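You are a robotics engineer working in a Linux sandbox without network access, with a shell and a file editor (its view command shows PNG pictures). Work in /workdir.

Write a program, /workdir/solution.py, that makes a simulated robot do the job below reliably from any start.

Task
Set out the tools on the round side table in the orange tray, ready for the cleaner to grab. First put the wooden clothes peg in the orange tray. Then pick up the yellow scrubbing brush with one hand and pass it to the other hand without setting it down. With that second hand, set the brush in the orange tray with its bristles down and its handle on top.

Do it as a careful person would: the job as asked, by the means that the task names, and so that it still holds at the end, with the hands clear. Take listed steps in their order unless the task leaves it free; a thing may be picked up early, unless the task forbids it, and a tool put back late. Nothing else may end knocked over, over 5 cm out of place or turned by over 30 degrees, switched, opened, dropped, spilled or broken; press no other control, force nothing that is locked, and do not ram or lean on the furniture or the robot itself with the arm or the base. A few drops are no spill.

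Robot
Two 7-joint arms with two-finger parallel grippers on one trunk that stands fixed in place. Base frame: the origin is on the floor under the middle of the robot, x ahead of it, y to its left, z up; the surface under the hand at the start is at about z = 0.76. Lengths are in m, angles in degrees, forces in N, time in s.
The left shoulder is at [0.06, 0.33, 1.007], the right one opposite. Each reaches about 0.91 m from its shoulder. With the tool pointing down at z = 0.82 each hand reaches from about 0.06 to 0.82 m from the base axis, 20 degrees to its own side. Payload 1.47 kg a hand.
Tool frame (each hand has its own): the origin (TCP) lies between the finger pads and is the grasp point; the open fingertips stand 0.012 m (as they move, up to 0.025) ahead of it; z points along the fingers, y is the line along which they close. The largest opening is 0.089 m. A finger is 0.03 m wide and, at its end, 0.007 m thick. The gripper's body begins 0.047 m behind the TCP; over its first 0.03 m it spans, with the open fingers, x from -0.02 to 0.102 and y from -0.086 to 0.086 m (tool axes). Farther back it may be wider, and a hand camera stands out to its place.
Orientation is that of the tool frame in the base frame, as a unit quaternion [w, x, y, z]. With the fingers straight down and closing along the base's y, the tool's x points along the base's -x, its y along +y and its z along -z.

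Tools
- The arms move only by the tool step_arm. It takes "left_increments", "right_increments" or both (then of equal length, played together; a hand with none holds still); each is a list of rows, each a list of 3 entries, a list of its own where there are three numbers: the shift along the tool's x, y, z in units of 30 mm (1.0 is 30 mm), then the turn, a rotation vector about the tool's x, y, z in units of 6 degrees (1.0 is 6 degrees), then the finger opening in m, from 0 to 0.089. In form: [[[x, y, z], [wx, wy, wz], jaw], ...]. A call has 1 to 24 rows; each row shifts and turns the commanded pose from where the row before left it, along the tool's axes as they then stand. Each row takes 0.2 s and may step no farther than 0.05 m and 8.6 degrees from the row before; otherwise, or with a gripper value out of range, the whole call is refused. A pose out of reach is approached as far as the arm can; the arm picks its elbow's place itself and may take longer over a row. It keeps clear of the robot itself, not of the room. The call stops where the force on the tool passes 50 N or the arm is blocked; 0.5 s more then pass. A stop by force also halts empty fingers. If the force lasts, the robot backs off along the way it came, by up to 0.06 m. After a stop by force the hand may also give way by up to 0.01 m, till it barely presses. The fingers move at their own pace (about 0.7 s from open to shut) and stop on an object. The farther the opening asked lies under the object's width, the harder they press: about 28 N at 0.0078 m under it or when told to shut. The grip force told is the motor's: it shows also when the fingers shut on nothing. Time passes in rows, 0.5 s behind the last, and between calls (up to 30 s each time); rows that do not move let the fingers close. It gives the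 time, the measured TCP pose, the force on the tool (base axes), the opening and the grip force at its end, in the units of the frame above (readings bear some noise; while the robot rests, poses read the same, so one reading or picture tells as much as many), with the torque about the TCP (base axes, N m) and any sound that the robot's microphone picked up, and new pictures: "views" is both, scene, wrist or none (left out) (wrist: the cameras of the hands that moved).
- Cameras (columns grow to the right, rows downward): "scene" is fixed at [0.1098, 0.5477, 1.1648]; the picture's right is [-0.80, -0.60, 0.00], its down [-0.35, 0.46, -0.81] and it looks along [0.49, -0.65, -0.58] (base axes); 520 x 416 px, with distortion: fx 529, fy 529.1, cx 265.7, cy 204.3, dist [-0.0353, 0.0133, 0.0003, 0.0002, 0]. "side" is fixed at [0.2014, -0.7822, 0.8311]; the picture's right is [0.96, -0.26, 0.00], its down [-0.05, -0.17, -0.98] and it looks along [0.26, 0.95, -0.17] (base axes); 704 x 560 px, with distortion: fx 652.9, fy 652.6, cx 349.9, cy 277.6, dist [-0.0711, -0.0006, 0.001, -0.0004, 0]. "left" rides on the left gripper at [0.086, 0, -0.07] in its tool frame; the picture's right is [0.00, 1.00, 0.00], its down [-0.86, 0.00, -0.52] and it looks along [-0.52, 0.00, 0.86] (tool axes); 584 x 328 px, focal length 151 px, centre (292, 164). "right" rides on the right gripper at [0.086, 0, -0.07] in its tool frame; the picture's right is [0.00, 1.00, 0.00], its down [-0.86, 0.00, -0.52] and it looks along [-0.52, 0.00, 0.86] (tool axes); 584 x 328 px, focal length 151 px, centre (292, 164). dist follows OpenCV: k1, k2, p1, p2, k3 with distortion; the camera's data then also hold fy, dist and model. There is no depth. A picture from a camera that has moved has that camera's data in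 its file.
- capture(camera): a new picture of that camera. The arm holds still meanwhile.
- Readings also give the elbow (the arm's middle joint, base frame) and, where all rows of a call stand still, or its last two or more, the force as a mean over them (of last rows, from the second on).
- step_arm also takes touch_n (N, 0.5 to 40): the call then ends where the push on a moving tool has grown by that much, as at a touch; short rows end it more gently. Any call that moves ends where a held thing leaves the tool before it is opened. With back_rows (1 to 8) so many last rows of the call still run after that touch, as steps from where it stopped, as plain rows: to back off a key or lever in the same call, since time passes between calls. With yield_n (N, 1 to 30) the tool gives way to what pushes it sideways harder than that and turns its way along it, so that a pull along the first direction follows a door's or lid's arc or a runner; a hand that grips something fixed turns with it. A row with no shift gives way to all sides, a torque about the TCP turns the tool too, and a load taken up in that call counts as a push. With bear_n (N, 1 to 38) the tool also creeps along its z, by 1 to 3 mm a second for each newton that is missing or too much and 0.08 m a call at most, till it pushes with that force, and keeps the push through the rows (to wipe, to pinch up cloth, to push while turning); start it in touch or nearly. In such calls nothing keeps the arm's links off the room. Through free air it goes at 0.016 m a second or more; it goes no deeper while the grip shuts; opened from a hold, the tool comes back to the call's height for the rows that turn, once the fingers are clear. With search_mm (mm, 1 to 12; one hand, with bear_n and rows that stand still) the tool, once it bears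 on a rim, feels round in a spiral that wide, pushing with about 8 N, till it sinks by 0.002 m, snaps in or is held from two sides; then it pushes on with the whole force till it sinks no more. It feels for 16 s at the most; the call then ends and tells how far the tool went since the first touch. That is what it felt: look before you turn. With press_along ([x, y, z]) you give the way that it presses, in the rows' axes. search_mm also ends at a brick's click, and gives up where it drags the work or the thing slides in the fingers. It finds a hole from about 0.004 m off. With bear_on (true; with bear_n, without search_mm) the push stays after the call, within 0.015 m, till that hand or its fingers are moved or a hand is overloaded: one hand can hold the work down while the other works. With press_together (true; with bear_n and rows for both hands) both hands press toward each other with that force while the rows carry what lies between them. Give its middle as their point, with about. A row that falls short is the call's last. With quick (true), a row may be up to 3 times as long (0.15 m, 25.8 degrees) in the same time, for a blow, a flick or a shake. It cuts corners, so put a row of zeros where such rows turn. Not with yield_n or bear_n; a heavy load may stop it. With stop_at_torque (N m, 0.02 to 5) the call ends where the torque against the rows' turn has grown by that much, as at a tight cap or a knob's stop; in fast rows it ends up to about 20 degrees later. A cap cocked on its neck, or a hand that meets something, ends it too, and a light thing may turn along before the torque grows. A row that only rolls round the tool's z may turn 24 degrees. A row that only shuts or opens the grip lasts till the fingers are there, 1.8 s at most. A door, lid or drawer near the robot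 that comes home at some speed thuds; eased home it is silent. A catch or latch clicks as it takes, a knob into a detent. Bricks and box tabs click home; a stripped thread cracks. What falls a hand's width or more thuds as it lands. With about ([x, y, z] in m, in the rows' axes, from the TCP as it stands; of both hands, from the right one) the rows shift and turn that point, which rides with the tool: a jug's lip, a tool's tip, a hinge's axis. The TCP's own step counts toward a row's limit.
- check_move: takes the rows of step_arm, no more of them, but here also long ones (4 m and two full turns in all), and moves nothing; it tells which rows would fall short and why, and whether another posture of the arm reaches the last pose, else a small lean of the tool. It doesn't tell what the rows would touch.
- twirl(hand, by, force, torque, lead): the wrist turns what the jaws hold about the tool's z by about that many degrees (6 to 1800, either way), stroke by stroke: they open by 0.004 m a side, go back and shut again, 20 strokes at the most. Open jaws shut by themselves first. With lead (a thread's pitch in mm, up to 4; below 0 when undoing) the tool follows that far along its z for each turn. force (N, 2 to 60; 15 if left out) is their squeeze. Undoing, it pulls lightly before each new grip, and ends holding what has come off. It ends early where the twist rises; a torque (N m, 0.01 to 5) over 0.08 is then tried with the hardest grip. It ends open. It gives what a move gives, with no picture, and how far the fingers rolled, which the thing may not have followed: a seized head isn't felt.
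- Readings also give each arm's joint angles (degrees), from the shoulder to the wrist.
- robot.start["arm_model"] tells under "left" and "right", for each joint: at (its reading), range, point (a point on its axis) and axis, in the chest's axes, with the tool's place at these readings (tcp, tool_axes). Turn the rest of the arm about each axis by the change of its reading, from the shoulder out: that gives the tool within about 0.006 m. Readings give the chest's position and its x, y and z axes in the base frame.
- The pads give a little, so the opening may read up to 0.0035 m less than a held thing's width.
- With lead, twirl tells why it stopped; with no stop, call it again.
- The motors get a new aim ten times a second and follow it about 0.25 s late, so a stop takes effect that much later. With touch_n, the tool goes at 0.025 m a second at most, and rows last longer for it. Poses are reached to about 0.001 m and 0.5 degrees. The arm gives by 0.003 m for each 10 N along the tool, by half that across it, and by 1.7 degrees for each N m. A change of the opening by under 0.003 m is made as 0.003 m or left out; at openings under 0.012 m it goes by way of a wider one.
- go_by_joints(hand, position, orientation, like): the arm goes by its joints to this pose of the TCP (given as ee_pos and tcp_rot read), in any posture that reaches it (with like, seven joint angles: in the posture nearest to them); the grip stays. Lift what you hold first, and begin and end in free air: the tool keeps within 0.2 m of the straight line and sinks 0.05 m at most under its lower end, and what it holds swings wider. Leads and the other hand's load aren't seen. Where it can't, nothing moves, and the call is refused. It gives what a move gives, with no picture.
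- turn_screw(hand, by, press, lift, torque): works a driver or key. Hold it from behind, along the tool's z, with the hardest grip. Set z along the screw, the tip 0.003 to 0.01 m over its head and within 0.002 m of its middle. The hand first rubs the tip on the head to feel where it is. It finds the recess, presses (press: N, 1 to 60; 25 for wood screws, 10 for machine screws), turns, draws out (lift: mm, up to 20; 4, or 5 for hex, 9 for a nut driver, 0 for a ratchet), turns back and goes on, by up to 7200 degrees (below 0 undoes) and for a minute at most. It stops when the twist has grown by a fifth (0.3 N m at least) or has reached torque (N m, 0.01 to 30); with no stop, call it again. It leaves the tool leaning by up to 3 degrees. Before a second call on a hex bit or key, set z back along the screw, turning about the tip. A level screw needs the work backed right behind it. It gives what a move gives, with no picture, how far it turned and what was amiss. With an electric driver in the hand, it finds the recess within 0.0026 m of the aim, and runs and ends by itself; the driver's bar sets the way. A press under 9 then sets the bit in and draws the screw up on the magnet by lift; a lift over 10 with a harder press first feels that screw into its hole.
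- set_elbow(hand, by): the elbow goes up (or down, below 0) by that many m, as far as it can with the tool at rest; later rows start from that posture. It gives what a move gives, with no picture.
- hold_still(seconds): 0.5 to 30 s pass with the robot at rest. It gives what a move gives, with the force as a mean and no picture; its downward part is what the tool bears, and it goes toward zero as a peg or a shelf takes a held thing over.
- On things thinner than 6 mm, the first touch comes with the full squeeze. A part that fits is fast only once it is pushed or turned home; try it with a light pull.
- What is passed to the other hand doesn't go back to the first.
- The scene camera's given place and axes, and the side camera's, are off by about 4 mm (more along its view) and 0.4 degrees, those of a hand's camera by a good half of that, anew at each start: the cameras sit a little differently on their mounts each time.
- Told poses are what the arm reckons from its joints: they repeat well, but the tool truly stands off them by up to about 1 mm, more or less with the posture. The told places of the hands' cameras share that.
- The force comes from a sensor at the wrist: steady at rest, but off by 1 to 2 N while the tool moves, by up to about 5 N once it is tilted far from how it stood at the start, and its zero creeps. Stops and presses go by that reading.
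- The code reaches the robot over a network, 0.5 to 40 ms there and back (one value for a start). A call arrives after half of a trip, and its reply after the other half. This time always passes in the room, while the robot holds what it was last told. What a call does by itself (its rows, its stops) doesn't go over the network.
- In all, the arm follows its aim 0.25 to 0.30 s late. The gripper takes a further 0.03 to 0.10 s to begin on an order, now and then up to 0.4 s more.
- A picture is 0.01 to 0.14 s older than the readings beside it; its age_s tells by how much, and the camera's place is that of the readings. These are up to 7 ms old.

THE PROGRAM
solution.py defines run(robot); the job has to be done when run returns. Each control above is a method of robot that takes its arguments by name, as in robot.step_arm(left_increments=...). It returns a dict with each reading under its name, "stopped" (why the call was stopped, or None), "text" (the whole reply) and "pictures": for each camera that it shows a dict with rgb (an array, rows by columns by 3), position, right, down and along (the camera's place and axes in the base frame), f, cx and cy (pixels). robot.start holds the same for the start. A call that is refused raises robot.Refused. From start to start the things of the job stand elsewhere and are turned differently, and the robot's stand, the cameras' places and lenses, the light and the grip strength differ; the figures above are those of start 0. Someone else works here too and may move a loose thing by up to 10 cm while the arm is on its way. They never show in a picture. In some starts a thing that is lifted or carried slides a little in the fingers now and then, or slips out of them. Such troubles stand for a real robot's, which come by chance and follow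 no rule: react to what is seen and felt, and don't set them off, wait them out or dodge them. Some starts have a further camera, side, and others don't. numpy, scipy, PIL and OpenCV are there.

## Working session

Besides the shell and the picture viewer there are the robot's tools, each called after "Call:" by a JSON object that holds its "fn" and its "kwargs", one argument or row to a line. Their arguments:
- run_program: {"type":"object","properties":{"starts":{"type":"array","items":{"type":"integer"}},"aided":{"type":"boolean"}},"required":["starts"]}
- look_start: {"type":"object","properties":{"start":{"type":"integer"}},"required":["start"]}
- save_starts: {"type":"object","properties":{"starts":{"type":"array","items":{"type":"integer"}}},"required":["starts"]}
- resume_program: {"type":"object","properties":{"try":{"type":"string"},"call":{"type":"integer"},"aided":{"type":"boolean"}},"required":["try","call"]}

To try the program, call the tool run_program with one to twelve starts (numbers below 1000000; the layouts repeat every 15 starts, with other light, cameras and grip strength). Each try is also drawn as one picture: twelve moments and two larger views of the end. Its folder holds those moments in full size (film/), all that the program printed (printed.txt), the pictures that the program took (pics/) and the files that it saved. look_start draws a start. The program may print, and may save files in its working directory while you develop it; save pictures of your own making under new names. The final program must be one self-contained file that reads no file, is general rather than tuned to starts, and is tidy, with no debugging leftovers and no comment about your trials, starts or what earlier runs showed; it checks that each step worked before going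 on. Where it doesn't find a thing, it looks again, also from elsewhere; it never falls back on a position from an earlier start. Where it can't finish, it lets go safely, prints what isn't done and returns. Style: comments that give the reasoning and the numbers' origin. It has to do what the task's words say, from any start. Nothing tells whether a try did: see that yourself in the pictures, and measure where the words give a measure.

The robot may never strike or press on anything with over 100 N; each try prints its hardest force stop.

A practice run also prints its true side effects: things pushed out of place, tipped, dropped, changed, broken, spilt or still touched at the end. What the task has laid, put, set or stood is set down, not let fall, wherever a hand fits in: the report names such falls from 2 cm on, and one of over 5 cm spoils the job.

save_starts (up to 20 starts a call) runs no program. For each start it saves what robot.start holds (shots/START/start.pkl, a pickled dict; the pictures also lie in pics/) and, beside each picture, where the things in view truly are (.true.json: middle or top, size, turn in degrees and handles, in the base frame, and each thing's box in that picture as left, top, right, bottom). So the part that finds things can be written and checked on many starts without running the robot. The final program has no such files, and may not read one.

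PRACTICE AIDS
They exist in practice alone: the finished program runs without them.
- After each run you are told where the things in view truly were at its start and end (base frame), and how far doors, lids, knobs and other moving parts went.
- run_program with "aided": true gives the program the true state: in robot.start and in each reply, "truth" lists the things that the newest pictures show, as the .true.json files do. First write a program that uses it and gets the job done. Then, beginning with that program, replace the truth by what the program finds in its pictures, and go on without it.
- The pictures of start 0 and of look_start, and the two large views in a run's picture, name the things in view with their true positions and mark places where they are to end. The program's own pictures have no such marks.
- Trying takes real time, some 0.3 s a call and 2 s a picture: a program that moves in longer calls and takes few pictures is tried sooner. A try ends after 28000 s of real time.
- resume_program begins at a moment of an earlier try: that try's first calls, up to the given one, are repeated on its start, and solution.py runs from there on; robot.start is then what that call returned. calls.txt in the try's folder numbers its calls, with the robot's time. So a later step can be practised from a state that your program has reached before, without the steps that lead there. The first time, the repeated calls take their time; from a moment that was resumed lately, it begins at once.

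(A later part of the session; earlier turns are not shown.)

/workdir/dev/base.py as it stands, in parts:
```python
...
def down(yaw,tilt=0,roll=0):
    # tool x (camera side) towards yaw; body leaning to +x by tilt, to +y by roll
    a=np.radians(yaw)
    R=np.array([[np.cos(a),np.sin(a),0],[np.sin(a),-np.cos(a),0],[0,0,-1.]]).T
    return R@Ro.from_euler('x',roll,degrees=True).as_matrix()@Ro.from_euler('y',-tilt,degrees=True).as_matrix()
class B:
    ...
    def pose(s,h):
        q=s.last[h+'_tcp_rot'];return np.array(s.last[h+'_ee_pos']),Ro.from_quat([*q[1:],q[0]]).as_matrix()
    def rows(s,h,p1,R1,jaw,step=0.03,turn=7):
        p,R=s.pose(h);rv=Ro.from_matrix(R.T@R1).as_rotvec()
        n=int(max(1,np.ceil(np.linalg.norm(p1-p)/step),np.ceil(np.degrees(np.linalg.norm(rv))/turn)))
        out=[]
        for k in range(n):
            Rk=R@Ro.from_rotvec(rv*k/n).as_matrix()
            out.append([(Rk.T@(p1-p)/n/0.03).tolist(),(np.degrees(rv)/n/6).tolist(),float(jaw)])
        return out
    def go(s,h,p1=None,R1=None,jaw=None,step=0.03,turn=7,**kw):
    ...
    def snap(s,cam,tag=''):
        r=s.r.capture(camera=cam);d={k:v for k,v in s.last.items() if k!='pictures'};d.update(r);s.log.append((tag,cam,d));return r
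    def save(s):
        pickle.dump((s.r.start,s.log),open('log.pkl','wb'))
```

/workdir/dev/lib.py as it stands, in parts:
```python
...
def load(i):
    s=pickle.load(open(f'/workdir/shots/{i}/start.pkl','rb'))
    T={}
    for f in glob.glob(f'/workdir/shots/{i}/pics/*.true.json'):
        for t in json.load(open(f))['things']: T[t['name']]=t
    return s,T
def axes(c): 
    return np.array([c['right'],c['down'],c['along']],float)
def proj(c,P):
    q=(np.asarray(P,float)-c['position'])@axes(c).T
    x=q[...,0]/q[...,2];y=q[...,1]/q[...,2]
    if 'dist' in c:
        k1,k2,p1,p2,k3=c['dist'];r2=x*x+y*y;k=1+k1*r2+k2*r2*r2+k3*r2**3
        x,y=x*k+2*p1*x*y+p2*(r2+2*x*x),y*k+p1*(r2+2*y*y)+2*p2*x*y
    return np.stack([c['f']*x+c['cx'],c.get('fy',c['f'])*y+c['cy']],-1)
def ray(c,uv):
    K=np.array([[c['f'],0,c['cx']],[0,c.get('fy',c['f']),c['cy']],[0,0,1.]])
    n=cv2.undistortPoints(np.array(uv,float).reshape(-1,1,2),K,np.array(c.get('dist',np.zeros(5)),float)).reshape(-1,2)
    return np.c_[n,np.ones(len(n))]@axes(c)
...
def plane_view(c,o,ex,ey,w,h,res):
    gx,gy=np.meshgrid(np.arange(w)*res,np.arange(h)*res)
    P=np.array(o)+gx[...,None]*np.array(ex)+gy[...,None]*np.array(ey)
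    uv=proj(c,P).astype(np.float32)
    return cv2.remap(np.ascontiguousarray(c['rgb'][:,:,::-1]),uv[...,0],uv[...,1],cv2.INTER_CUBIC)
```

View /workdir/dev/m1.png

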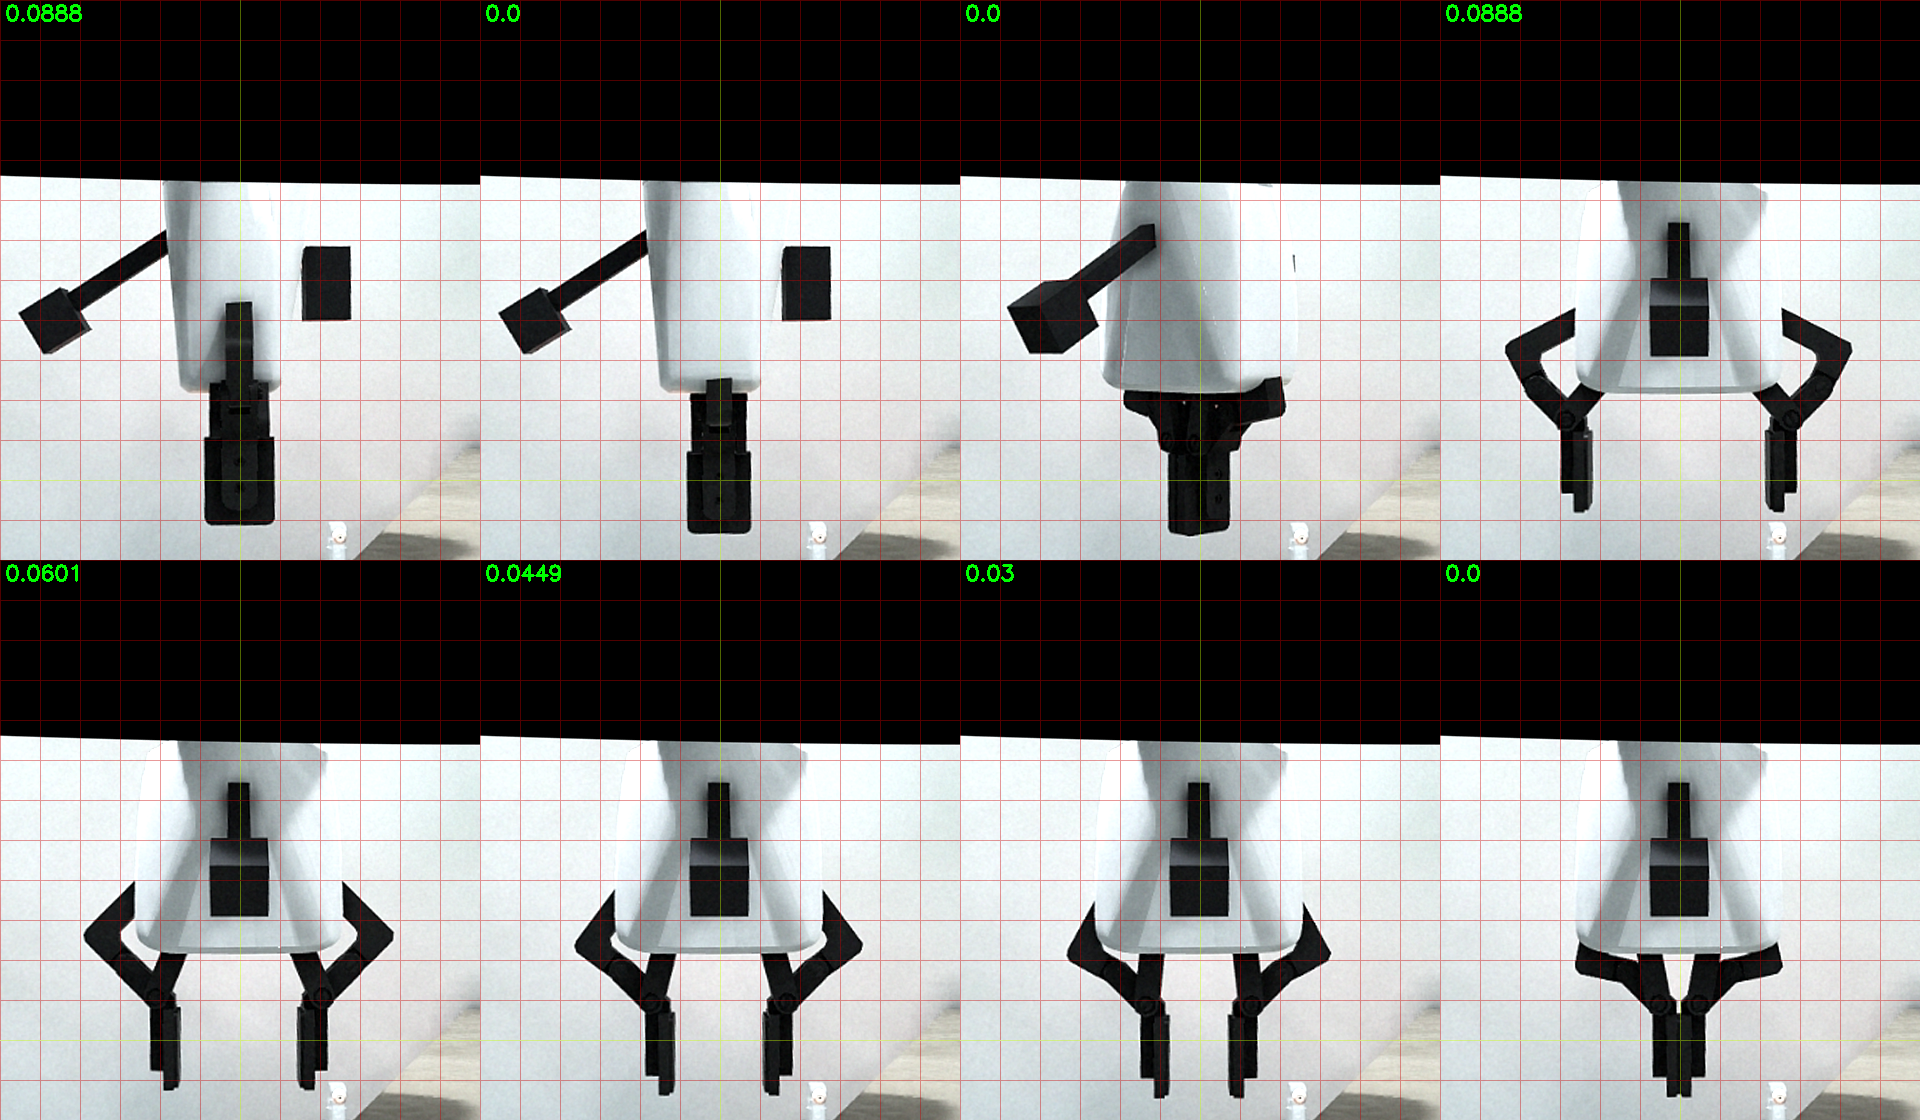

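```bash
cd /workdir; cat > dev/t.py <<'E'
import sys;sys.path.insert(0,'dev')
from lib import *
st,log=pickle.load(open('runs/002_start3/log.pkl','rb'))
ims=[s['pictures'][cam]['rgb'][:,:,::-1] for tag,cam,s in log if cam=='right'][-9:]
cv2.imwrite('dev/m1.png',np.vstack([np.hstack(ims[k:k+3]) for k in (0,3,6)]))
print(log[-1][2]['truth'])
ims=[]
for i,cam in ((4,'side'),(9,'scene'),(2,'side'),(3,'side'),(8,'side'),(1,'side')):
    s,T=load(i);c=s['pictures'][cam];b=T['scrubbing brush'];p=np.array(b['centre']);a=np.radians(b['yaw']);ex=np.array([np.cos(a),np.sin(a),0]);ey=np.cross([0,0,1],ex)
    d=p-c['position'];d/=np.linalg.norm(d)
    e1=np.cross(d,[0,0,1]);e1/=np.linalg.norm(e1);e2=np.cross(d,e1)
    im=plane_view(c,p-0.1*e1-0.07*e2,e1,e2,500,350,0.0004)
    ims.append(cv2.convertScaleAbs(im,alpha=1.5))
cv2.imwrite('dev/m2.png',np.vstack([np.hstack(ims[k:k+3]) for k in (0,3)]))
E
python3 dev/t.py
```

```text
[{'name': 'clothes peg', 'centre': [0.429, 0.042, 0.526], 'size': [0.072, 0.012, 0.01], 'yaw': -94.0, 'tilt': 0, 'foot_top_z': [0.521, 0.531]}, {'name': 'orange tray', 'top': [0.589, 0.175, 0.524], 'size': [0.226, 0.184], 'yaw': -57.0}, {'name': 'scrubbing brush', 'centre': [0.481, -0.064, 0.563], 'size': [0.163, 0.063, 0.084], 'yaw': 42.0, 'tilt': 0, 'foot_top_z': [0.521, 0.605], 'handles': [[0.474, -0.071, 0.596]]}, {'name': 'round side table', 'centre': [0.602, 0.043, 0.261], 'size': [0.558, 0.558, 0.521], 'yaw': -45.0, 'tilt': 0, 'foot_top_z': [0.0, 0.521]}, {'name': 'plastic tray', 'centre': [0.589, 0.175, 0.543], 'size': [0.27, 0.228, 0.045], 'yaw': -57.0, 'tilt': 0, 'foot_top_z': [0.521, 0.566]}, {'name': 'clear spray bottle trigger', 'centre': [0.685, 0.115, 0.675], 'handles': [[0.683, 0.111, 0.667]], 'moves': 'turns', 'axis': [0.88, -0.47, 0.0], 'pivot':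 [0.688, 0.12, 0.695], 'now': -0.0, 'shut_open': [0.0, 20.0]}, {'name': 'spray head', 'centre': [0.694, 0.131, 0.621], 'size': [0.057, 0.03, 0.177], 'yaw': 62.0, 'tilt': 0, 'foot_top_z': [0.532, 0.709]}, {'name': 'spray bottle', 'centre': [0.698, 0.139, 0.596], 'size': [0.043, 0.043, 0.145], 'yaw': 62.0, 'tilt': 0, 'foot_top_z': [0.524, 0.669]}]
```

View /workdir/dev/m1.png

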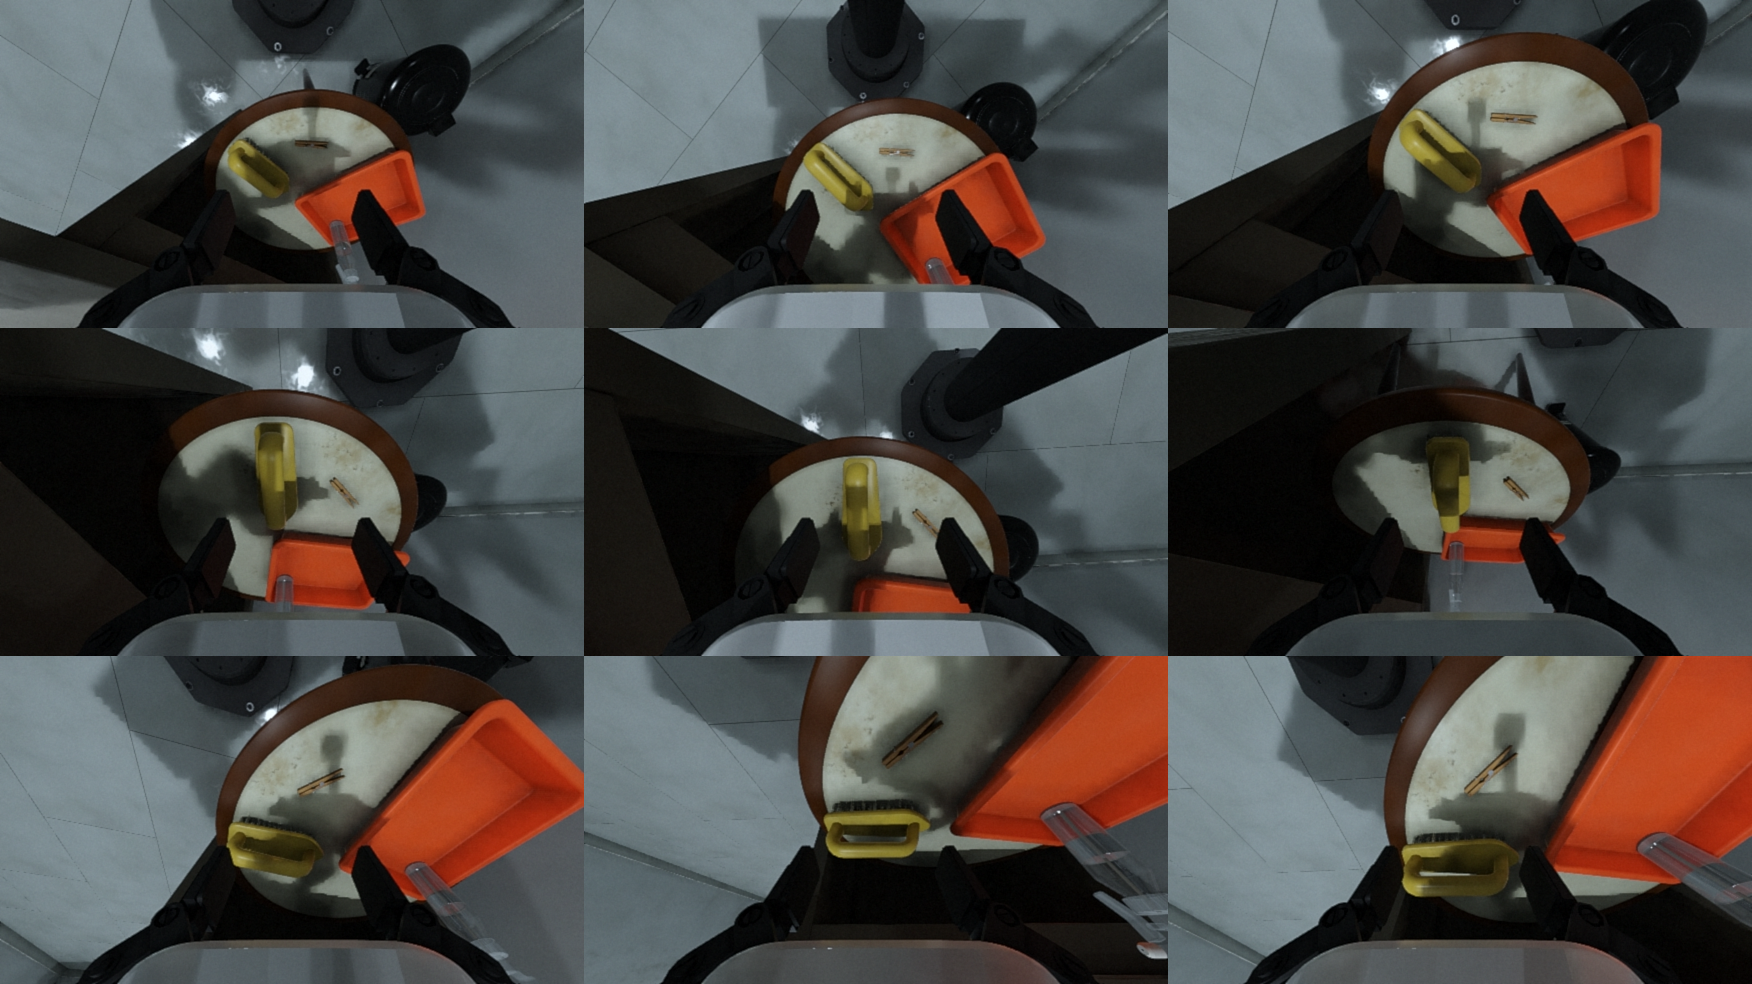

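View /workdir/dev/m2.png

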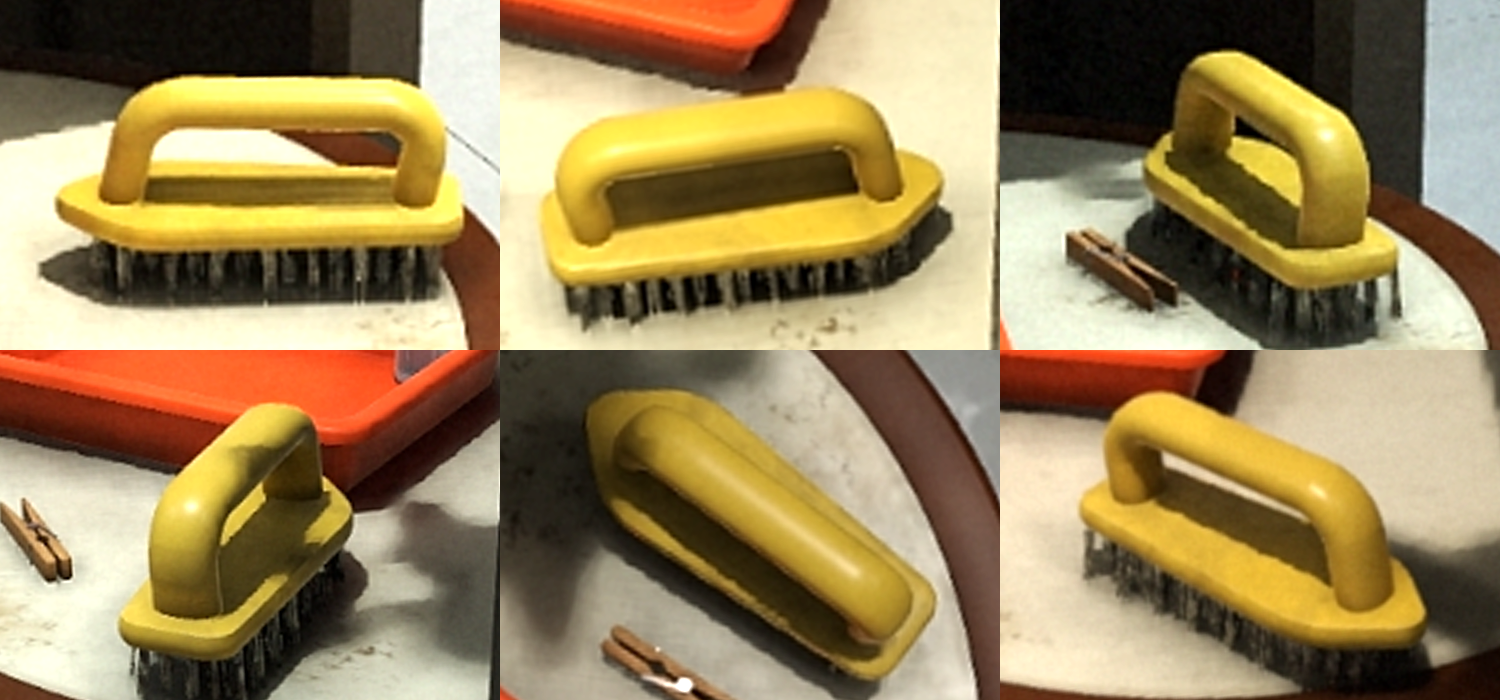

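Call:
{"fn": "save_starts", "kwargs": {
  "starts": [20,21,22,23,24,25,26,27,28,29,30,31,32,33,34,35,36,37,38,39]
}}

```text
shots/20: start.pkl, pics/000_scene.true.json, pics/000_right.true.json, pics/000_left.true.json, pics/000_side.true.json
shots/21: start.pkl, pics/000_scene.true.json, pics/000_right.true.json, pics/000_left.true.json, pics/000_side.true.json
shots/22: start.pkl, pics/000_scene.true.json, pics/000_right.true.json, pics/000_left.true.json, pics/000_side.true.json
shots/23: start.pkl, pics/000_scene.true.json, pics/000_right.true.json, pics/000_left.true.json, pics/000_side.true.json
shots/24: start.pkl, pics/000_scene.true.json, pics/000_right.true.json, pics/000_left.true.json, pics/000_side.true.json
shots/25: start.pkl, pics/000_scene.true.json, pics/000_right.true.json, pics/000_left.true.json, pics/000_side.true.json
shots/26: start.pkl, pics/000_scene.true.json, pics/000_right.true.json, pics/000_left.true.json, pics/000_side.true.json
shots/27: start.pkl, pics/000_scene.true.json, pics/000_right.true.json, pics/000_left.true.json, pics/000_side.true.json
shots/28: start.pkl, pics/000_scene.true.json, pics/000_right.true.json, pics/000_left.true.json, pics/000_side.true.json
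shots/29: start.pkl, pics/000_scene.true.json, pics/000_right.true.json, pics/000_left.true.json, pics/000_side.true.json
shots/30: start.pkl, pics/000_scene.true.json, pics/000_right.true.json, pics/000_left.true.json, pics/000_side.true.json
shots/31: start.pkl, pics/000_scene.true.json, pics/000_right.true.json, pics/000_left.true.json, pics/000_side.true.json
shots/32: start.pkl, pics/000_scene.true.json, pics/000_right.true.json, pics/000_left.true.json, pics/000_side.true.json
shots/33: start.pkl, pics/000_scene.true.json, pics/000_right.true.json, pics/000_left.true.json, pics/000_side.true.json
shots/34: start.pkl, pics/000_scene.true.json, pics/000_right.true.json, pics/000_left.true.json, pics/000_side.true.json
shots/35: start.pkl, pics/000_scene.true.json, pics/000_right.true.json, pics/000_left.true.json, pics/000_side.true.json
shots/36: start.pkl, pics/000_scene.true.json, pics/000_right.true.json, pics/000_left.true.json, pics/000_side.true.json
shots/37: start.pkl, pics/000_scene.true.json, pics/000_right.true.json, pics/000_left.true.json, pics/000_side.true.json
shots/38: start.pkl, pics/000_scene.true.json, pics/000_right.true.json, pics/000_left.true.json, pics/000_side.true.json
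shots/39: start.pkl, pics/000_scene.true.json, pics/000_right.true.json, pics/000_left.true.json, pics/000_side.true.json
```

Call:
{"fn": "save_starts", "kwargs": {
  "starts": [40,41,42,43,44,45,46,47,48,49,50,51,52,53,54,55,56,57,58,59]
}}

```text
shots/40: start.pkl, pics/000_scene.true.json, pics/000_right.true.json, pics/000_left.true.json, pics/000_side.true.json
shots/41: start.pkl, pics/000_scene.true.json, pics/000_right.true.json, pics/000_left.true.json, pics/000_side.true.json
shots/42: start.pkl, pics/000_scene.true.json, pics/000_right.true.json, pics/000_left.true.json, pics/000_side.true.json
shots/43: start.pkl, pics/000_scene.true.json, pics/000_right.true.json, pics/000_left.true.json, pics/000_side.true.json
shots/44: start.pkl, pics/000_scene.true.json, pics/000_right.true.json, pics/000_left.true.json, pics/000_side.true.json
shots/45: start.pkl, pics/000_scene.true.json, pics/000_right.true.json, pics/000_left.true.json, pics/000_side.true.json
shots/46: start.pkl, pics/000_scene.true.json, pics/000_right.true.json, pics/000_left.true.json, pics/000_side.true.json
shots/47: start.pkl, pics/000_scene.true.json, pics/000_right.true.json, pics/000_left.true.json, pics/000_side.true.json
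shots/48: start.pkl, pics/000_scene.true.json, pics/000_right.true.json, pics/000_left.true.json, pics/000_side.true.json
shots/49: start.pkl, pics/000_scene.true.json, pics/000_right.true.json, pics/000_left.true.json, pics/000_side.true.json
shots/50: start.pkl, pics/000_scene.true.json, pics/000_right.true.json, pics/000_left.true.json, pics/000_side.true.json
shots/51: start.pkl, pics/000_scene.true.json, pics/000_right.true.json, pics/000_left.true.json, pics/000_side.true.json
shots/52: start.pkl, pics/000_scene.true.json, pics/000_right.true.json, pics/000_left.true.json, pics/000_side.true.json
shots/53: start.pkl, pics/000_scene.true.json, pics/000_right.true.json, pics/000_left.true.json, pics/000_side.true.json
shots/54: start.pkl, pics/000_scene.true.json, pics/000_right.true.json, pics/000_left.true.json, pics/000_side.true.json
shots/55: start.pkl, pics/000_scene.true.json, pics/000_right.true.json, pics/000_left.true.json, pics/000_side.true.json
shots/56: start.pkl, pics/000_scene.true.json, pics/000_right.true.json, pics/000_left.true.json, pics/000_side.true.json
shots/57: start.pkl, pics/000_scene.true.json, pics/000_right.true.json, pics/000_left.true.json, pics/000_side.true.json
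shots/58: start.pkl, pics/000_scene.true.json, pics/000_right.true.json, pics/000_left.true.json, pics/000_side.true.json
shots/59: start.pkl, pics/000_scene.true.json, pics/000_right.true.json, pics/000_left.true.json, pics/000_side.true.json
```

```bash
cd /workdir; cat > dev/col.py <<'E'
import sys;sys.path.insert(0,'dev')
from lib import *
def loc(t,pts):
    a=np.radians(t['yaw']);R=np.array([[np.cos(a),-np.sin(a),0],[np.sin(a),np.cos(a),0],[0,0,1]])
    return np.array(t['centre'])+np.array(pts)@R.T
out={}
for i in range(60):
    s,T=load(i)
    tc=np.array(T['plastic tray']['centre'])+[.0125,-.1315,0];tc[2]=.521
    sets={'brush':loc(T['scrubbing brush'],[[x,0,.033] for x in np.linspace(-.045,.03,12)]),
     'peg':loc(T['clothes peg'],[[x,y,0.003] for x in np.linspace(-.03,.03,12) for y in(-.003,.003)]),
     'tray':loc(T['plastic tray'],[[x,y,-.019] for x in np.linspace(-.07,.04,4) for y in(-.05,0,.05)]),
     'rim':tc+.262*np.array([[np.cos(a),np.sin(a),0] for a in np.radians(np.linspace(135,200,12))]),
     'top':tc+.20*np.array([[np.cos(a),np.sin(a),0] for a in np.radians(np.linspace(150,200,22))])}
    for cam in('left','scene','side'):
        if cam not in s['pictures']:continue
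        c=s['pictures'][cam];H,W=c['rgb'].shape[:2]
        for k,P in sets.items():
            uv=proj(c,P).round().astype(int)
            if (uv<0).any() or (uv[:,0]>=W).any() or (uv[:,1]>=H).any():continue
            out.setdefault((cam=='left',k),[]).append(np.median(c['rgb'][uv[:,1],uv[:,0]],0))
im=np.full((500,1400,3),255,np.uint8)
col={'brush':(0,200,200),'peg':(255,0,0),'tray':(0,0,255),'rim':(0,0,0),'top':(0,180,0)}
for (w,k),v in sorted(out.items()):
    v=np.array(v);hsv=cv2.cvtColor((v/255).astype(np.float32)[None],cv2.COLOR_RGB2HSV)[0]
    print(w,k,len(v),'H',np.percentile(hsv[:,0],[2,10,50,90,98]).round(),'S',np.percentile(hsv[:,1],[2,10,50,90,98]).round(2),'V',np.percentile(hsv[:,2],[2,10,50,90,98]).round(2))
print([i for i in range(60) if 'side' not in load(i)[0]['pictures']])
print({(load(i)[0]['pictures']['left']['f'],load(i)[0]['pictures']['left']['rgb'].shape) for i in range(60)})
E
python3 dev/col.py
```

```text
False brush 120 H [36. 42. 46. 49. 51.] S [0.47 0.54 0.7  0.78 0.8 ] V [0.23 0.32 0.62 0.75 0.86]
False peg 120 H [27. 29. 33. 39. 47.] S [0.18 0.32 0.51 0.71 0.77] V [0.15 0.23 0.44 0.59 0.69]
False rim 120 H [18. 19. 20. 25. 75.] S [0.08 0.51 0.72 0.79 0.83] V [0.07 0.2  0.26 0.35 0.47]
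False top 120 H [ 35.  41.  47.  58. 110.] S [0.08 0.12 0.2  0.56 0.72] V [0.09 0.54 0.66 0.78 0.94]
False tray 120 H [12. 13. 15. 17. 22.] S [0.74 0.82 0.86 0.89 0.9 ] V [0.48 0.63 0.76 0.89 0.99]
True brush 48 H [37. 43. 46. 50. 54.] S [0.45 0.55 0.7  0.75 0.78] V [0.27 0.37 0.61 0.82 0.99]
True peg 49 H [28. 29. 33. 38. 51.] S [0.18 0.35 0.46 0.65 0.74] V [0.15 0.26 0.51 0.72 0.86]
True rim 25 H [18. 18. 20. 22. 23.] S [0.6  0.62 0.71 0.77 0.8 ] V [0.22 0.23 0.26 0.36 0.47]
True top 51 H [36. 41. 50. 60. 71.] S [0.1  0.12 0.19 0.33 0.64] V [0.33 0.59 0.67 0.84 1.  ]
True tray 60 H [12. 13. 14. 16. 21.] S [0.71 0.8  0.85 0.88 0.89] V [0.64 0.68 0.8  0.94 1.  ]
[]
{(150.6, (328, 584, 3))}
```

```bash
cd /workdir; cat > dev/fitshape.py <<'E'
import sys;sys.path.insert(0,'dev')
from lib import *
from scipy.optimize import least_squares
def ymask(rgb):
    im=cv2.GaussianBlur(rgb.astype(np.float32)/255,(0,0),0.7)
    h=cv2.cvtColor(im,cv2.COLOR_RGB2HSV)
    return ((h[...,0]>37)&(h[...,0]<66)&(h[...,1]>0.47)&(h[...,2]>0.12)).astype(np.uint8)
names='nx ny sx sy rx ry pz pr hz hr hy f0 f1 fz f2 b0 b1 bz b2'.split()
x0=np.array([.075,.006,.045,.026,-.075,.022,.028,.006,.075,.009,.005,.05,.046,.064,.032,-.066,-.064,.064,-.05])
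def caps(x):
    nx,ny,sx,sy,rx,ry,pz,pr,hz,hr,hy,f0,f1,fz,f2,b0,b1,bz,b2=x
    S=[]
    for s in(1,-1):
        o=[(nx,s*ny),(sx,s*sy),(rx,s*ry)]
        S+=[((*a,pz),(*b,pz),pr) for a,b in zip(o,o[1:])]
        S+=[((sx+.01,s*sy*.62,pz),(rx,s*ry*.62,pz),pr),((nx,s*sy*.2,pz),(rx,s*ry*.2,pz),pr)]
        o=[(f0,pz+.008),(f1,fz),(f2,hz),(b2,hz),(b1,bz),(b0,pz+.008)]
        S+=[((a[0],s*hy,a[1]),(b[0],s*hy,b[1]),hr) for a,b in zip(o,o[1:])]
    S+=[((nx,ny,pz),(nx,-ny,pz),pr),((rx,ry,pz),(rx,-ry,pz),pr)]
    return np.array([s[0] for s in S]),np.array([s[1] for s in S]),np.array([s[2] for s in S])
def gap(o,D,A,B,r):
    A=A-o;E=B-o-A;Ad=D@A.T;Ed=D@E.T
    aa=(A*A).sum(1)-Ad**2;ae=(A*E).sum(1)-Ad*Ed;ee=(E*E).sum(1)-Ed**2
    t=np.clip(-ae/np.maximum(ee,1e-12),0,1)
    return (np.sqrt(np.maximum(aa+2*t*ae+t*t*ee,0))-r).min(1)
V=[]
for i in range(45):
    s,T=load(i);b=T['scrubbing brush'];a=np.radians(b['yaw']);R=np.array([[np.cos(a),-np.sin(a),0],[np.sin(a),np.cos(a),0],[0,0,1]]);p=np.array(b['centre']);p[2]=.521
    for cam in('scene','side'):
        c=s['pictures'][cam];m=ymask(c['rgb'])
        if np.linalg.norm(c['position']-p)/c['f']>0.0016:continue
        big=cv2.resize(m*255,None,fx=3,fy=3,interpolation=cv2.INTER_LINEAR)>127
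        cs,_=cv2.findContours(big.astype(np.uint8),cv2.RETR_LIST,cv2.CHAIN_APPROX_NONE)
        cs=[k[:,0] for k in cs if len(k)>120]
        if not cs:continue
        uv=((np.vstack(cs)+.5)/3-.5)[::7]
        D=ray(c,uv);D/=np.linalg.norm(D,axis=1)[:,None];D=D@R;o=(c['position']-p)@R
        g=gap(o,D,*caps(x0));D=D[g<0.02]
        if len(D)<90:continue
        e=axes(c)@R
        f=least_squares(lambda q:gap(o+q@e[:2],D,*caps(x0))*1000,[0,0],loss='cauchy',x_scale=.001)
        if np.mean(abs(f.fun)<2.5)>.8:V.append([i,cam,o,D,e,f.x,R,p,c])
print(len(V))
x=x0.copy()
for it in range(6):
    f=least_squares(lambda x:np.concatenate([gap(v[2]+v[5]@v[4][:2],v[3],*caps(x))*1000 for v in V]+[[(x[8]+x[9]-.084)*1e5,(x[0]+x[4])*1e5]]),x,loss='cauchy',x_scale=.001,max_nfev=15);x=f.x
    C=caps(x)
    for v in V:v[5]=least_squares(lambda q:gap(v[2]+q@v[4][:2],v[3],*C)*1000,v[5],loss='cauchy',x_scale=.001).x
    print(np.median(abs(f.fun)),dict(zip(names,(x*1000).round(1).tolist())))
print('shift sd',np.std([v[5] for v in V],0),np.mean([v[5] for v in V],0))
ims=[]
for v in V[:12]:
    i,cam,o,D,e,q,R,p,c=v
    u=proj(c,p+[0,0,.045]);gx,gy=np.meshgrid(np.linspace(-80,80,400)+u[0],np.linspace(-56,56,280)+u[1])
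    im=cv2.remap(np.ascontiguousarray(c['rgb'][:,:,::-1]),gx.astype('f'),gy.astype('f'),cv2.INTER_CUBIC)
    D=ray(c,np.c_[gx.ravel(),gy.ravel()]);D/=np.linalg.norm(D,axis=1)[:,None]
    g=gap(o+q@e[:2],D@R,*C).reshape(gx.shape);im[abs(g)<.00025]=(255,0,255);ims.append(im)
cv2.imwrite('dev/m1.png',np.vstack([np.hstack(ims[k:k+4]) for k in (0,4,8)]))
E
time python3 dev/fitshape.py
```

```text
15
0.7042007750895137 {'nx': 74.2, 'ny': 5.2, 'sx': 43.8, 'sy': 26.2, 'rx': -74.2, 'ry': 17.7, 'pz': 28.1, 'pr': 6.9, 'hz': 74.9, 'hr': 9.1, 'hy': 3.6, 'f0': 53.3, 'f1': 47.6, 'fz': 63.5, 'f2': 33.8, 'b0': -67.1, 'b1': -65.5, 'bz': 64.9, 'b2': -53.3}
0.6983976000259576 {'nx': 73.8, 'ny': 5.2, 'sx': 44.0, 'sy': 26.0, 'rx': -73.8, 'ry': 17.4, 'pz': 28.1, 'pr': 7.1, 'hz': 74.9, 'hr': 9.0, 'hy': 3.6, 'f0': 53.7, 'f1': 47.7, 'fz': 63.8, 'f2': 34.2, 'b0': -66.9, 'b1': -65.5, 'bz': 65.5, 'b2': -53.0}
0.6978682242254333 {'nx': 73.7, 'ny': 5.2, 'sx': 44.1, 'sy': 25.9, 'rx': -73.7, 'ry': 17.3, 'pz': 28.2, 'pr': 7.1, 'hz': 75.0, 'hr': 9.0, 'hy': 3.6, 'f0': 54.0, 'f1': 47.7, 'fz': 64.2, 'f2': 34.3, 'b0': -66.7, 'b1': -65.4, 'bz': 65.8, 'b2': -52.9}
0.6970334742321264 {'nx': 73.6, 'ny': 5.2, 'sx': 44.1, 'sy': 25.9, 'rx': -73.6, 'ry': 17.3, 'pz': 28.2, 'pr': 7.2, 'hz': 75.0, 'hr': 9.0, 'hy': 3.7, 'f0': 54.1, 'f1': 47.8, 'fz': 64.2, 'f2': 34.5, 'b0': -66.5, 'b1': -65.3, 'bz': 65.9, 'b2': -52.8}
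0.6989297518333031 {'nx': 73.6, 'ny': 5.2, 'sx': 44.2, 'sy': 25.8, 'rx': -73.6, 'ry': 17.2, 'pz': 28.3, 'pr': 7.2, 'hz': 75.1, 'hr': 8.9, 'hy': 3.8, 'f0': 54.2, 'f1': 47.9, 'fz': 64.2, 'f2': 34.6, 'b0': -66.4, 'b1': -65.3, 'bz': 66.1, 'b2': -52.8}
0.6951650219333468 {'nx': 73.5, 'ny': 5.2, 'sx': 44.2, 'sy': 25.8, 'rx': -73.5, 'ry': 17.1, 'pz': 28.3, 'pr': 7.2, 'hz': 75.1, 'hr': 8.9, 'hy': 3.8, 'f0': 54.3, 'f1': 47.9, 'fz': 64.3, 'f2': 34.7, 'b0': -66.3, 'b1': -65.2, 'bz': 66.2, 'b2': -52.8}
shift sd [0.00349178 0.00269324] [0.00066013 0.00047263]
real	0m3.634s
user	0m5.865s
sys	0m0.380s
```

View /workdir/dev/m1.png

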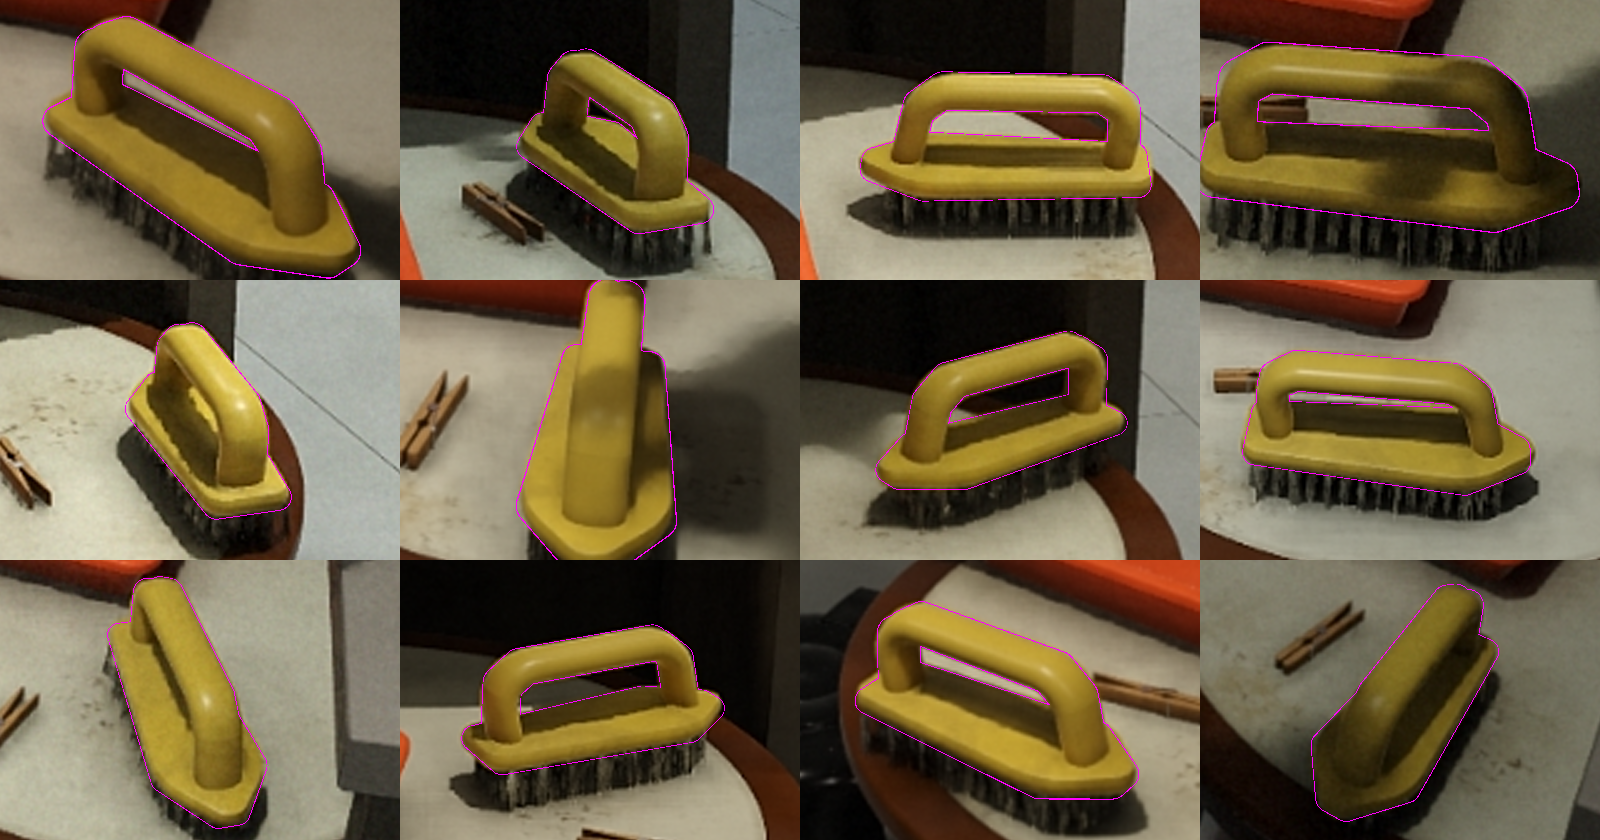

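```bash
cd /workdir; cat dev/base.py > solution.py; cat >> solution.py <<'E'
def rz(a): return Ro.from_euler('z',a,degrees=True).as_matrix()
def run(robot):
    b=B(robot)
    def T(n):
        for c in('left','right','scene'):
            r=b.snap(c)
            for t in r['truth']:
                if t['name']==n:print(t);return t
    b.go('right',[0.36,-0.22,0.80]);b.go('left',[0.42,0.1,0.76])
    tray=T('plastic tray');Rt=rz(tray['yaw']);tc=np.array(tray['centre']);tc[2]=.524
    peg=T('clothes peg');p=np.array(peg['centre'])
    yaw=(peg['yaw']+90-150)%180+150
    p1=p+[0,0,.08]
    print(robot.check_move(left_increments=b.rows('left',p1,down(yaw),0.05,1,170)))
    print(robot.check_move(left_increments=b.rows('left',np.array([0.7,-0.2,0.55]),down(80),0.05,.3,60)))
    b.go('left',p1,down(yaw),0.089);b.snap('left')
    b.go('left',[p[0],p[1],.55]);b.snap('left')
    b.go('left',[p[0],p[1],.525],touch_n=3,step=.01);print(b.last['text'])
    b.go('left',b.pose('left')[0]+[0,0,.009]);b.snap('left')
    b.go('left',jaw=0.0);print(b.last['text']);b.snap('left')
    b.go('left',b.pose('left')[0]+[0,0,.07]);T('clothes peg')
    q=tc+Rt@[-.04,.05,0]
    b.go('left',[q[0],q[1],.62],down(213));T('clothes peg')
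    b.go('left',[q[0],q[1],.56]);b.go('left',[q[0],q[1],.535],touch_n=2,step=.01);T('clothes peg')
    b.go('left',jaw=0.089);b.go('left',[q[0],q[1],.66]);T('clothes peg')
    b.go('left',[0.42,0.25,0.76],down(250))
    br=T('scrubbing brush');Rb=rz(br['yaw']);o=np.array(br['centre']);o[2]=.521
    yaw=(br['yaw']-75)%180+75;e=np.sign(np.cos(np.radians(yaw-br['yaw'])))
    g=o+Rb@[-.0095+e*.025,0,.075];R=down(yaw,10)
    b.go('right',[0.40,-0.08,0.76]);b.go('right',g-R[:,2]*.07,R,0.06);b.snap('right')
    b.go('right',g,R);b.snap('right');b.go('right',jaw=0);b.snap('right');print(b.last['text'])
    b.go('right',g+[0,0,.06]);T('scrubbing brush');print(b.last['text'])
    H=tc+[.0125-.13,-.1315-.06,0];H[2]=.66
    R=down(250,10);b.go('right',H,R);T('scrubbing brush');b.snap('right')
    d=rz(70)[:,0];g2=H+d*.058;R2=down(250,-55)
    b.go('left',g2-R2[:,2]*.09,R2,.06);b.snap('left');b.snap('right');b.snap('scene');b.snap('side')
    print(robot.check_move(left_increments=b.rows('left',g2,R2,0.06))['text'])
    b.go('left',g2,R2,step=.02);b.snap('left');b.snap('right');b.snap('scene');b.snap('side')
    b.go('left',jaw=0);print(b.last['text'])
    b.go('right',jaw=0.06);print(b.last['text']);b.go('right',H-R[:,2]*.08);T('scrubbing brush');b.snap('right')
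    q=tc+Rt@[-.0-.033,-.035,.075];R3=down(303,-55)
    b.go('left',[q[0],q[1],.67],R3);T('scrubbing brush');b.snap('right');b.snap('scene');b.snap('side')
    b.go('left',q+[0,0,.015]);b.go('left',q-[0,0,.01],touch_n=3,step=.01);T('scrubbing brush')
    b.go('left',jaw=.06);b.go('left',q-R3[:,2]*.07+[0,0,.02]);T('scrubbing brush')
    b.save()
E
```

```text
(no output)
```

Call:
{"fn": "run_program", "kwargs": {
  "starts": [3],
  "aided": true
}}

```text
start 3: the program ran to its end; ended at 47 s after 66 calls; force stops 0; side effects: none; picture: runs/005_start3/film.png
truly, at the start (base frame, m): clothes peg middle [0.429, 0.042, 0.526], turned -94.0 degrees; orange tray top [0.589, 0.175, 0.524], turned -57.0 degrees; scrubbing brush middle [0.481, -0.064, 0.563], turned 42.0 degrees; clear spray bottle trigger middle [0.685, 0.115, 0.675], turned to -0.0 degrees (shut 0.0, open 20.0); spray head middle [0.694, 0.131, 0.621], turned 62.0 degrees; round side table middle [0.602, 0.043, 0.261], turned -45.0 degrees; spray bottle middle [0.698, 0.139, 0.596], turned 62.0 degrees; plastic tray middle [0.589, 0.175, 0.543], turned -57.0 degrees
truly, at the end (base frame, m): clothes peg middle [0.609, 0.236, 0.529], turned -57.0 degrees; orange tray top [0.589, 0.175, 0.524], turned -57.0 degrees; scrubbing brush middle [0.554, 0.165, 0.566], turned 123.0 degrees; plastic tray middle [0.589, 0.175, 0.543], turned -57.0 degrees; spray head middle [0.694, 0.131, 0.621], turned 62.0 degrees; clear spray bottle trigger middle [0.686, 0.115, 0.675], turned to -0.0 degrees (shut 0.0, open 20.0); spray bottle middle [0.698, 0.139, 0.596], turned 62.0 degrees; round side table middle [0.602, 0.043, 0.261], turned -45.0 degrees; floor bin lid middle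 [0.372, 0.416, 0.331], turned to -0.0 degrees (shut 0.0, open 98.0)
truly, parts that move: clear spray bottle trigger turns from 0 (shut) to 20 (open) degrees: -0 at the start, -0 to -0 on the way, -0 at the end; floor bin lid turns from 0 (shut) to 98 (open) degrees: -0 at the start, -0 to -0 on the way, -0 at the end
 0.0, 0.2] 0.0601 0.1 [-4.3, 50.6, 35.3, 117.2, -59.6, 21.3, -174.8]
t: 37.9
left_ee_pos: [0.4916, 0.0374, 0.6592]
left_tcp_rot: [-0.379, -0.51, 0.726, -0.263]
left_wrist_force: [0.1, -0.5, 0.9]
left_mean force: [0.39, -0.53, 0.82]
left_moment: [0.16, -0.01, 0.0]
left_grip_width: 0.026
left_grasp_force: 21.9
left_joint angles: [16.1, 53.3, -0.5, 103.4, 71.0, 60.2, -152.6]
left_elbow: [0.316, 0.257, 1.1401]
right_ee_pos: [0.4718, -0.0167, 0.6608]
right_tcp_rot: [0.073, -0.57, 0.817, 0.053]
right_wrist_force: [0.4, 0.0, 0.2]
right_mean force: [-0.07, 0.02, -0.01]
right_moment: [0.0, 0.06, 0.01]
right_grip_width: 0.0601
right_grasp_force: 0.1
right_joint angles: [-4.3, 50.6, 35.3, 117.2, -59.6, 21.3, -174.8]
right_elbow: [0.315, -0.3191, 1.16]
right joints allow a turn about the tool's z of: [360.0, 0.0]
chest position: [0.0, 0.0001, 1.007]
chest axes: [[1.0, 0.0, 0.0], [0.0, 1.0, 0.0], [0.0, 0.0, 1.0]]
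right t 39.1 err [-0.   0.2 -0.4] 0.2 None [-0.4, 0.4, 0.2] 0.0601 0.2 [-22.8, 46.8, 55.9, 123.2, -61.0, 33.8, -175.5]
{'name': 'scrubbing brush', 'centre': [0.484, 0.017, 0.628], 'size': [0.163, 0.063, 0.084], 'yaw': 70.0, 'tilt': 1, 'foot_top_z': [0.585, 0.671], 'handles': [[0.481, 0.008, 0.661]]}
left t 41.4 err [-0.2 -0.   0.4] 0.3 None [1.0, -1.6, 0.0] 0.026 22.0 [2.6, 41.6, 0.7, 126.4, 118.2, 48.2, -167.6]
{'name': 'scrubbing brush', 'centre': [0.553, 0.166, 0.639], 'size': [0.163, 0.063, 0.084], 'yaw': 123.0, 'tilt': 0, 'foot_top_z': [0.596, 0.682], 'handles': [[0.558, 0.157, 0.672]]}
left t 42.6 err [-0.3 -0.  -0.8] 0.1 None [0.8, -0.8, -0.8] 0.026 22.0 [2.7, 52.2, 0.0, 120.2, 121.1, 50.9, -172.4]
left t 44.2 err [ 0.7 -0.5  7.9] 0.3 stopped in row 3 (left hand): the force on the tool changed by as much as was asked; the commanded pose now lies on the row's line, as far along as the tool got [0.6, -0.5, 1.3] 0.026 22.2 [2.8, 55.3, -0.2, 118.0, 121.9, 51.7, -173.5]
{'name': 'scrubbing brush', 'centre': [0.554, 0.165, 0.566], 'size': [0.163, 0.063, 0.084], 'yaw': 123.0, 'tilt': 0, 'foot_top_z': [0.524, 0.608], 'handles': [[0.559, 0.157, 0.599]]}
left t 45.5 err [-0.9  0.2  0.2] 0.4 None [0.8, -0.9, 0.8] 0.0605 0.0 [2.9, 55.1, -0.2, 118.1, 121.6, 51.3, -173.0]
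left t 46.8 err [ 0.1  0.9 -0.1] 0.2 None [0.7, -0.8, 0.8] 0.0605 0.1 [-1.0, 41.5, -3.5, 131.1, 114.0, 53.7, -170.6]
{'name': 'scrubbing brush', 'centre': [0.554, 0.165, 0.566], 'size': [0.163, 0.063, 0.084], 'yaw': 123.0, 'tilt': 0, 'foot_top_z': [0.524, 0.608], 'handles': [[0.559, 0.157, 0.599]]}
```

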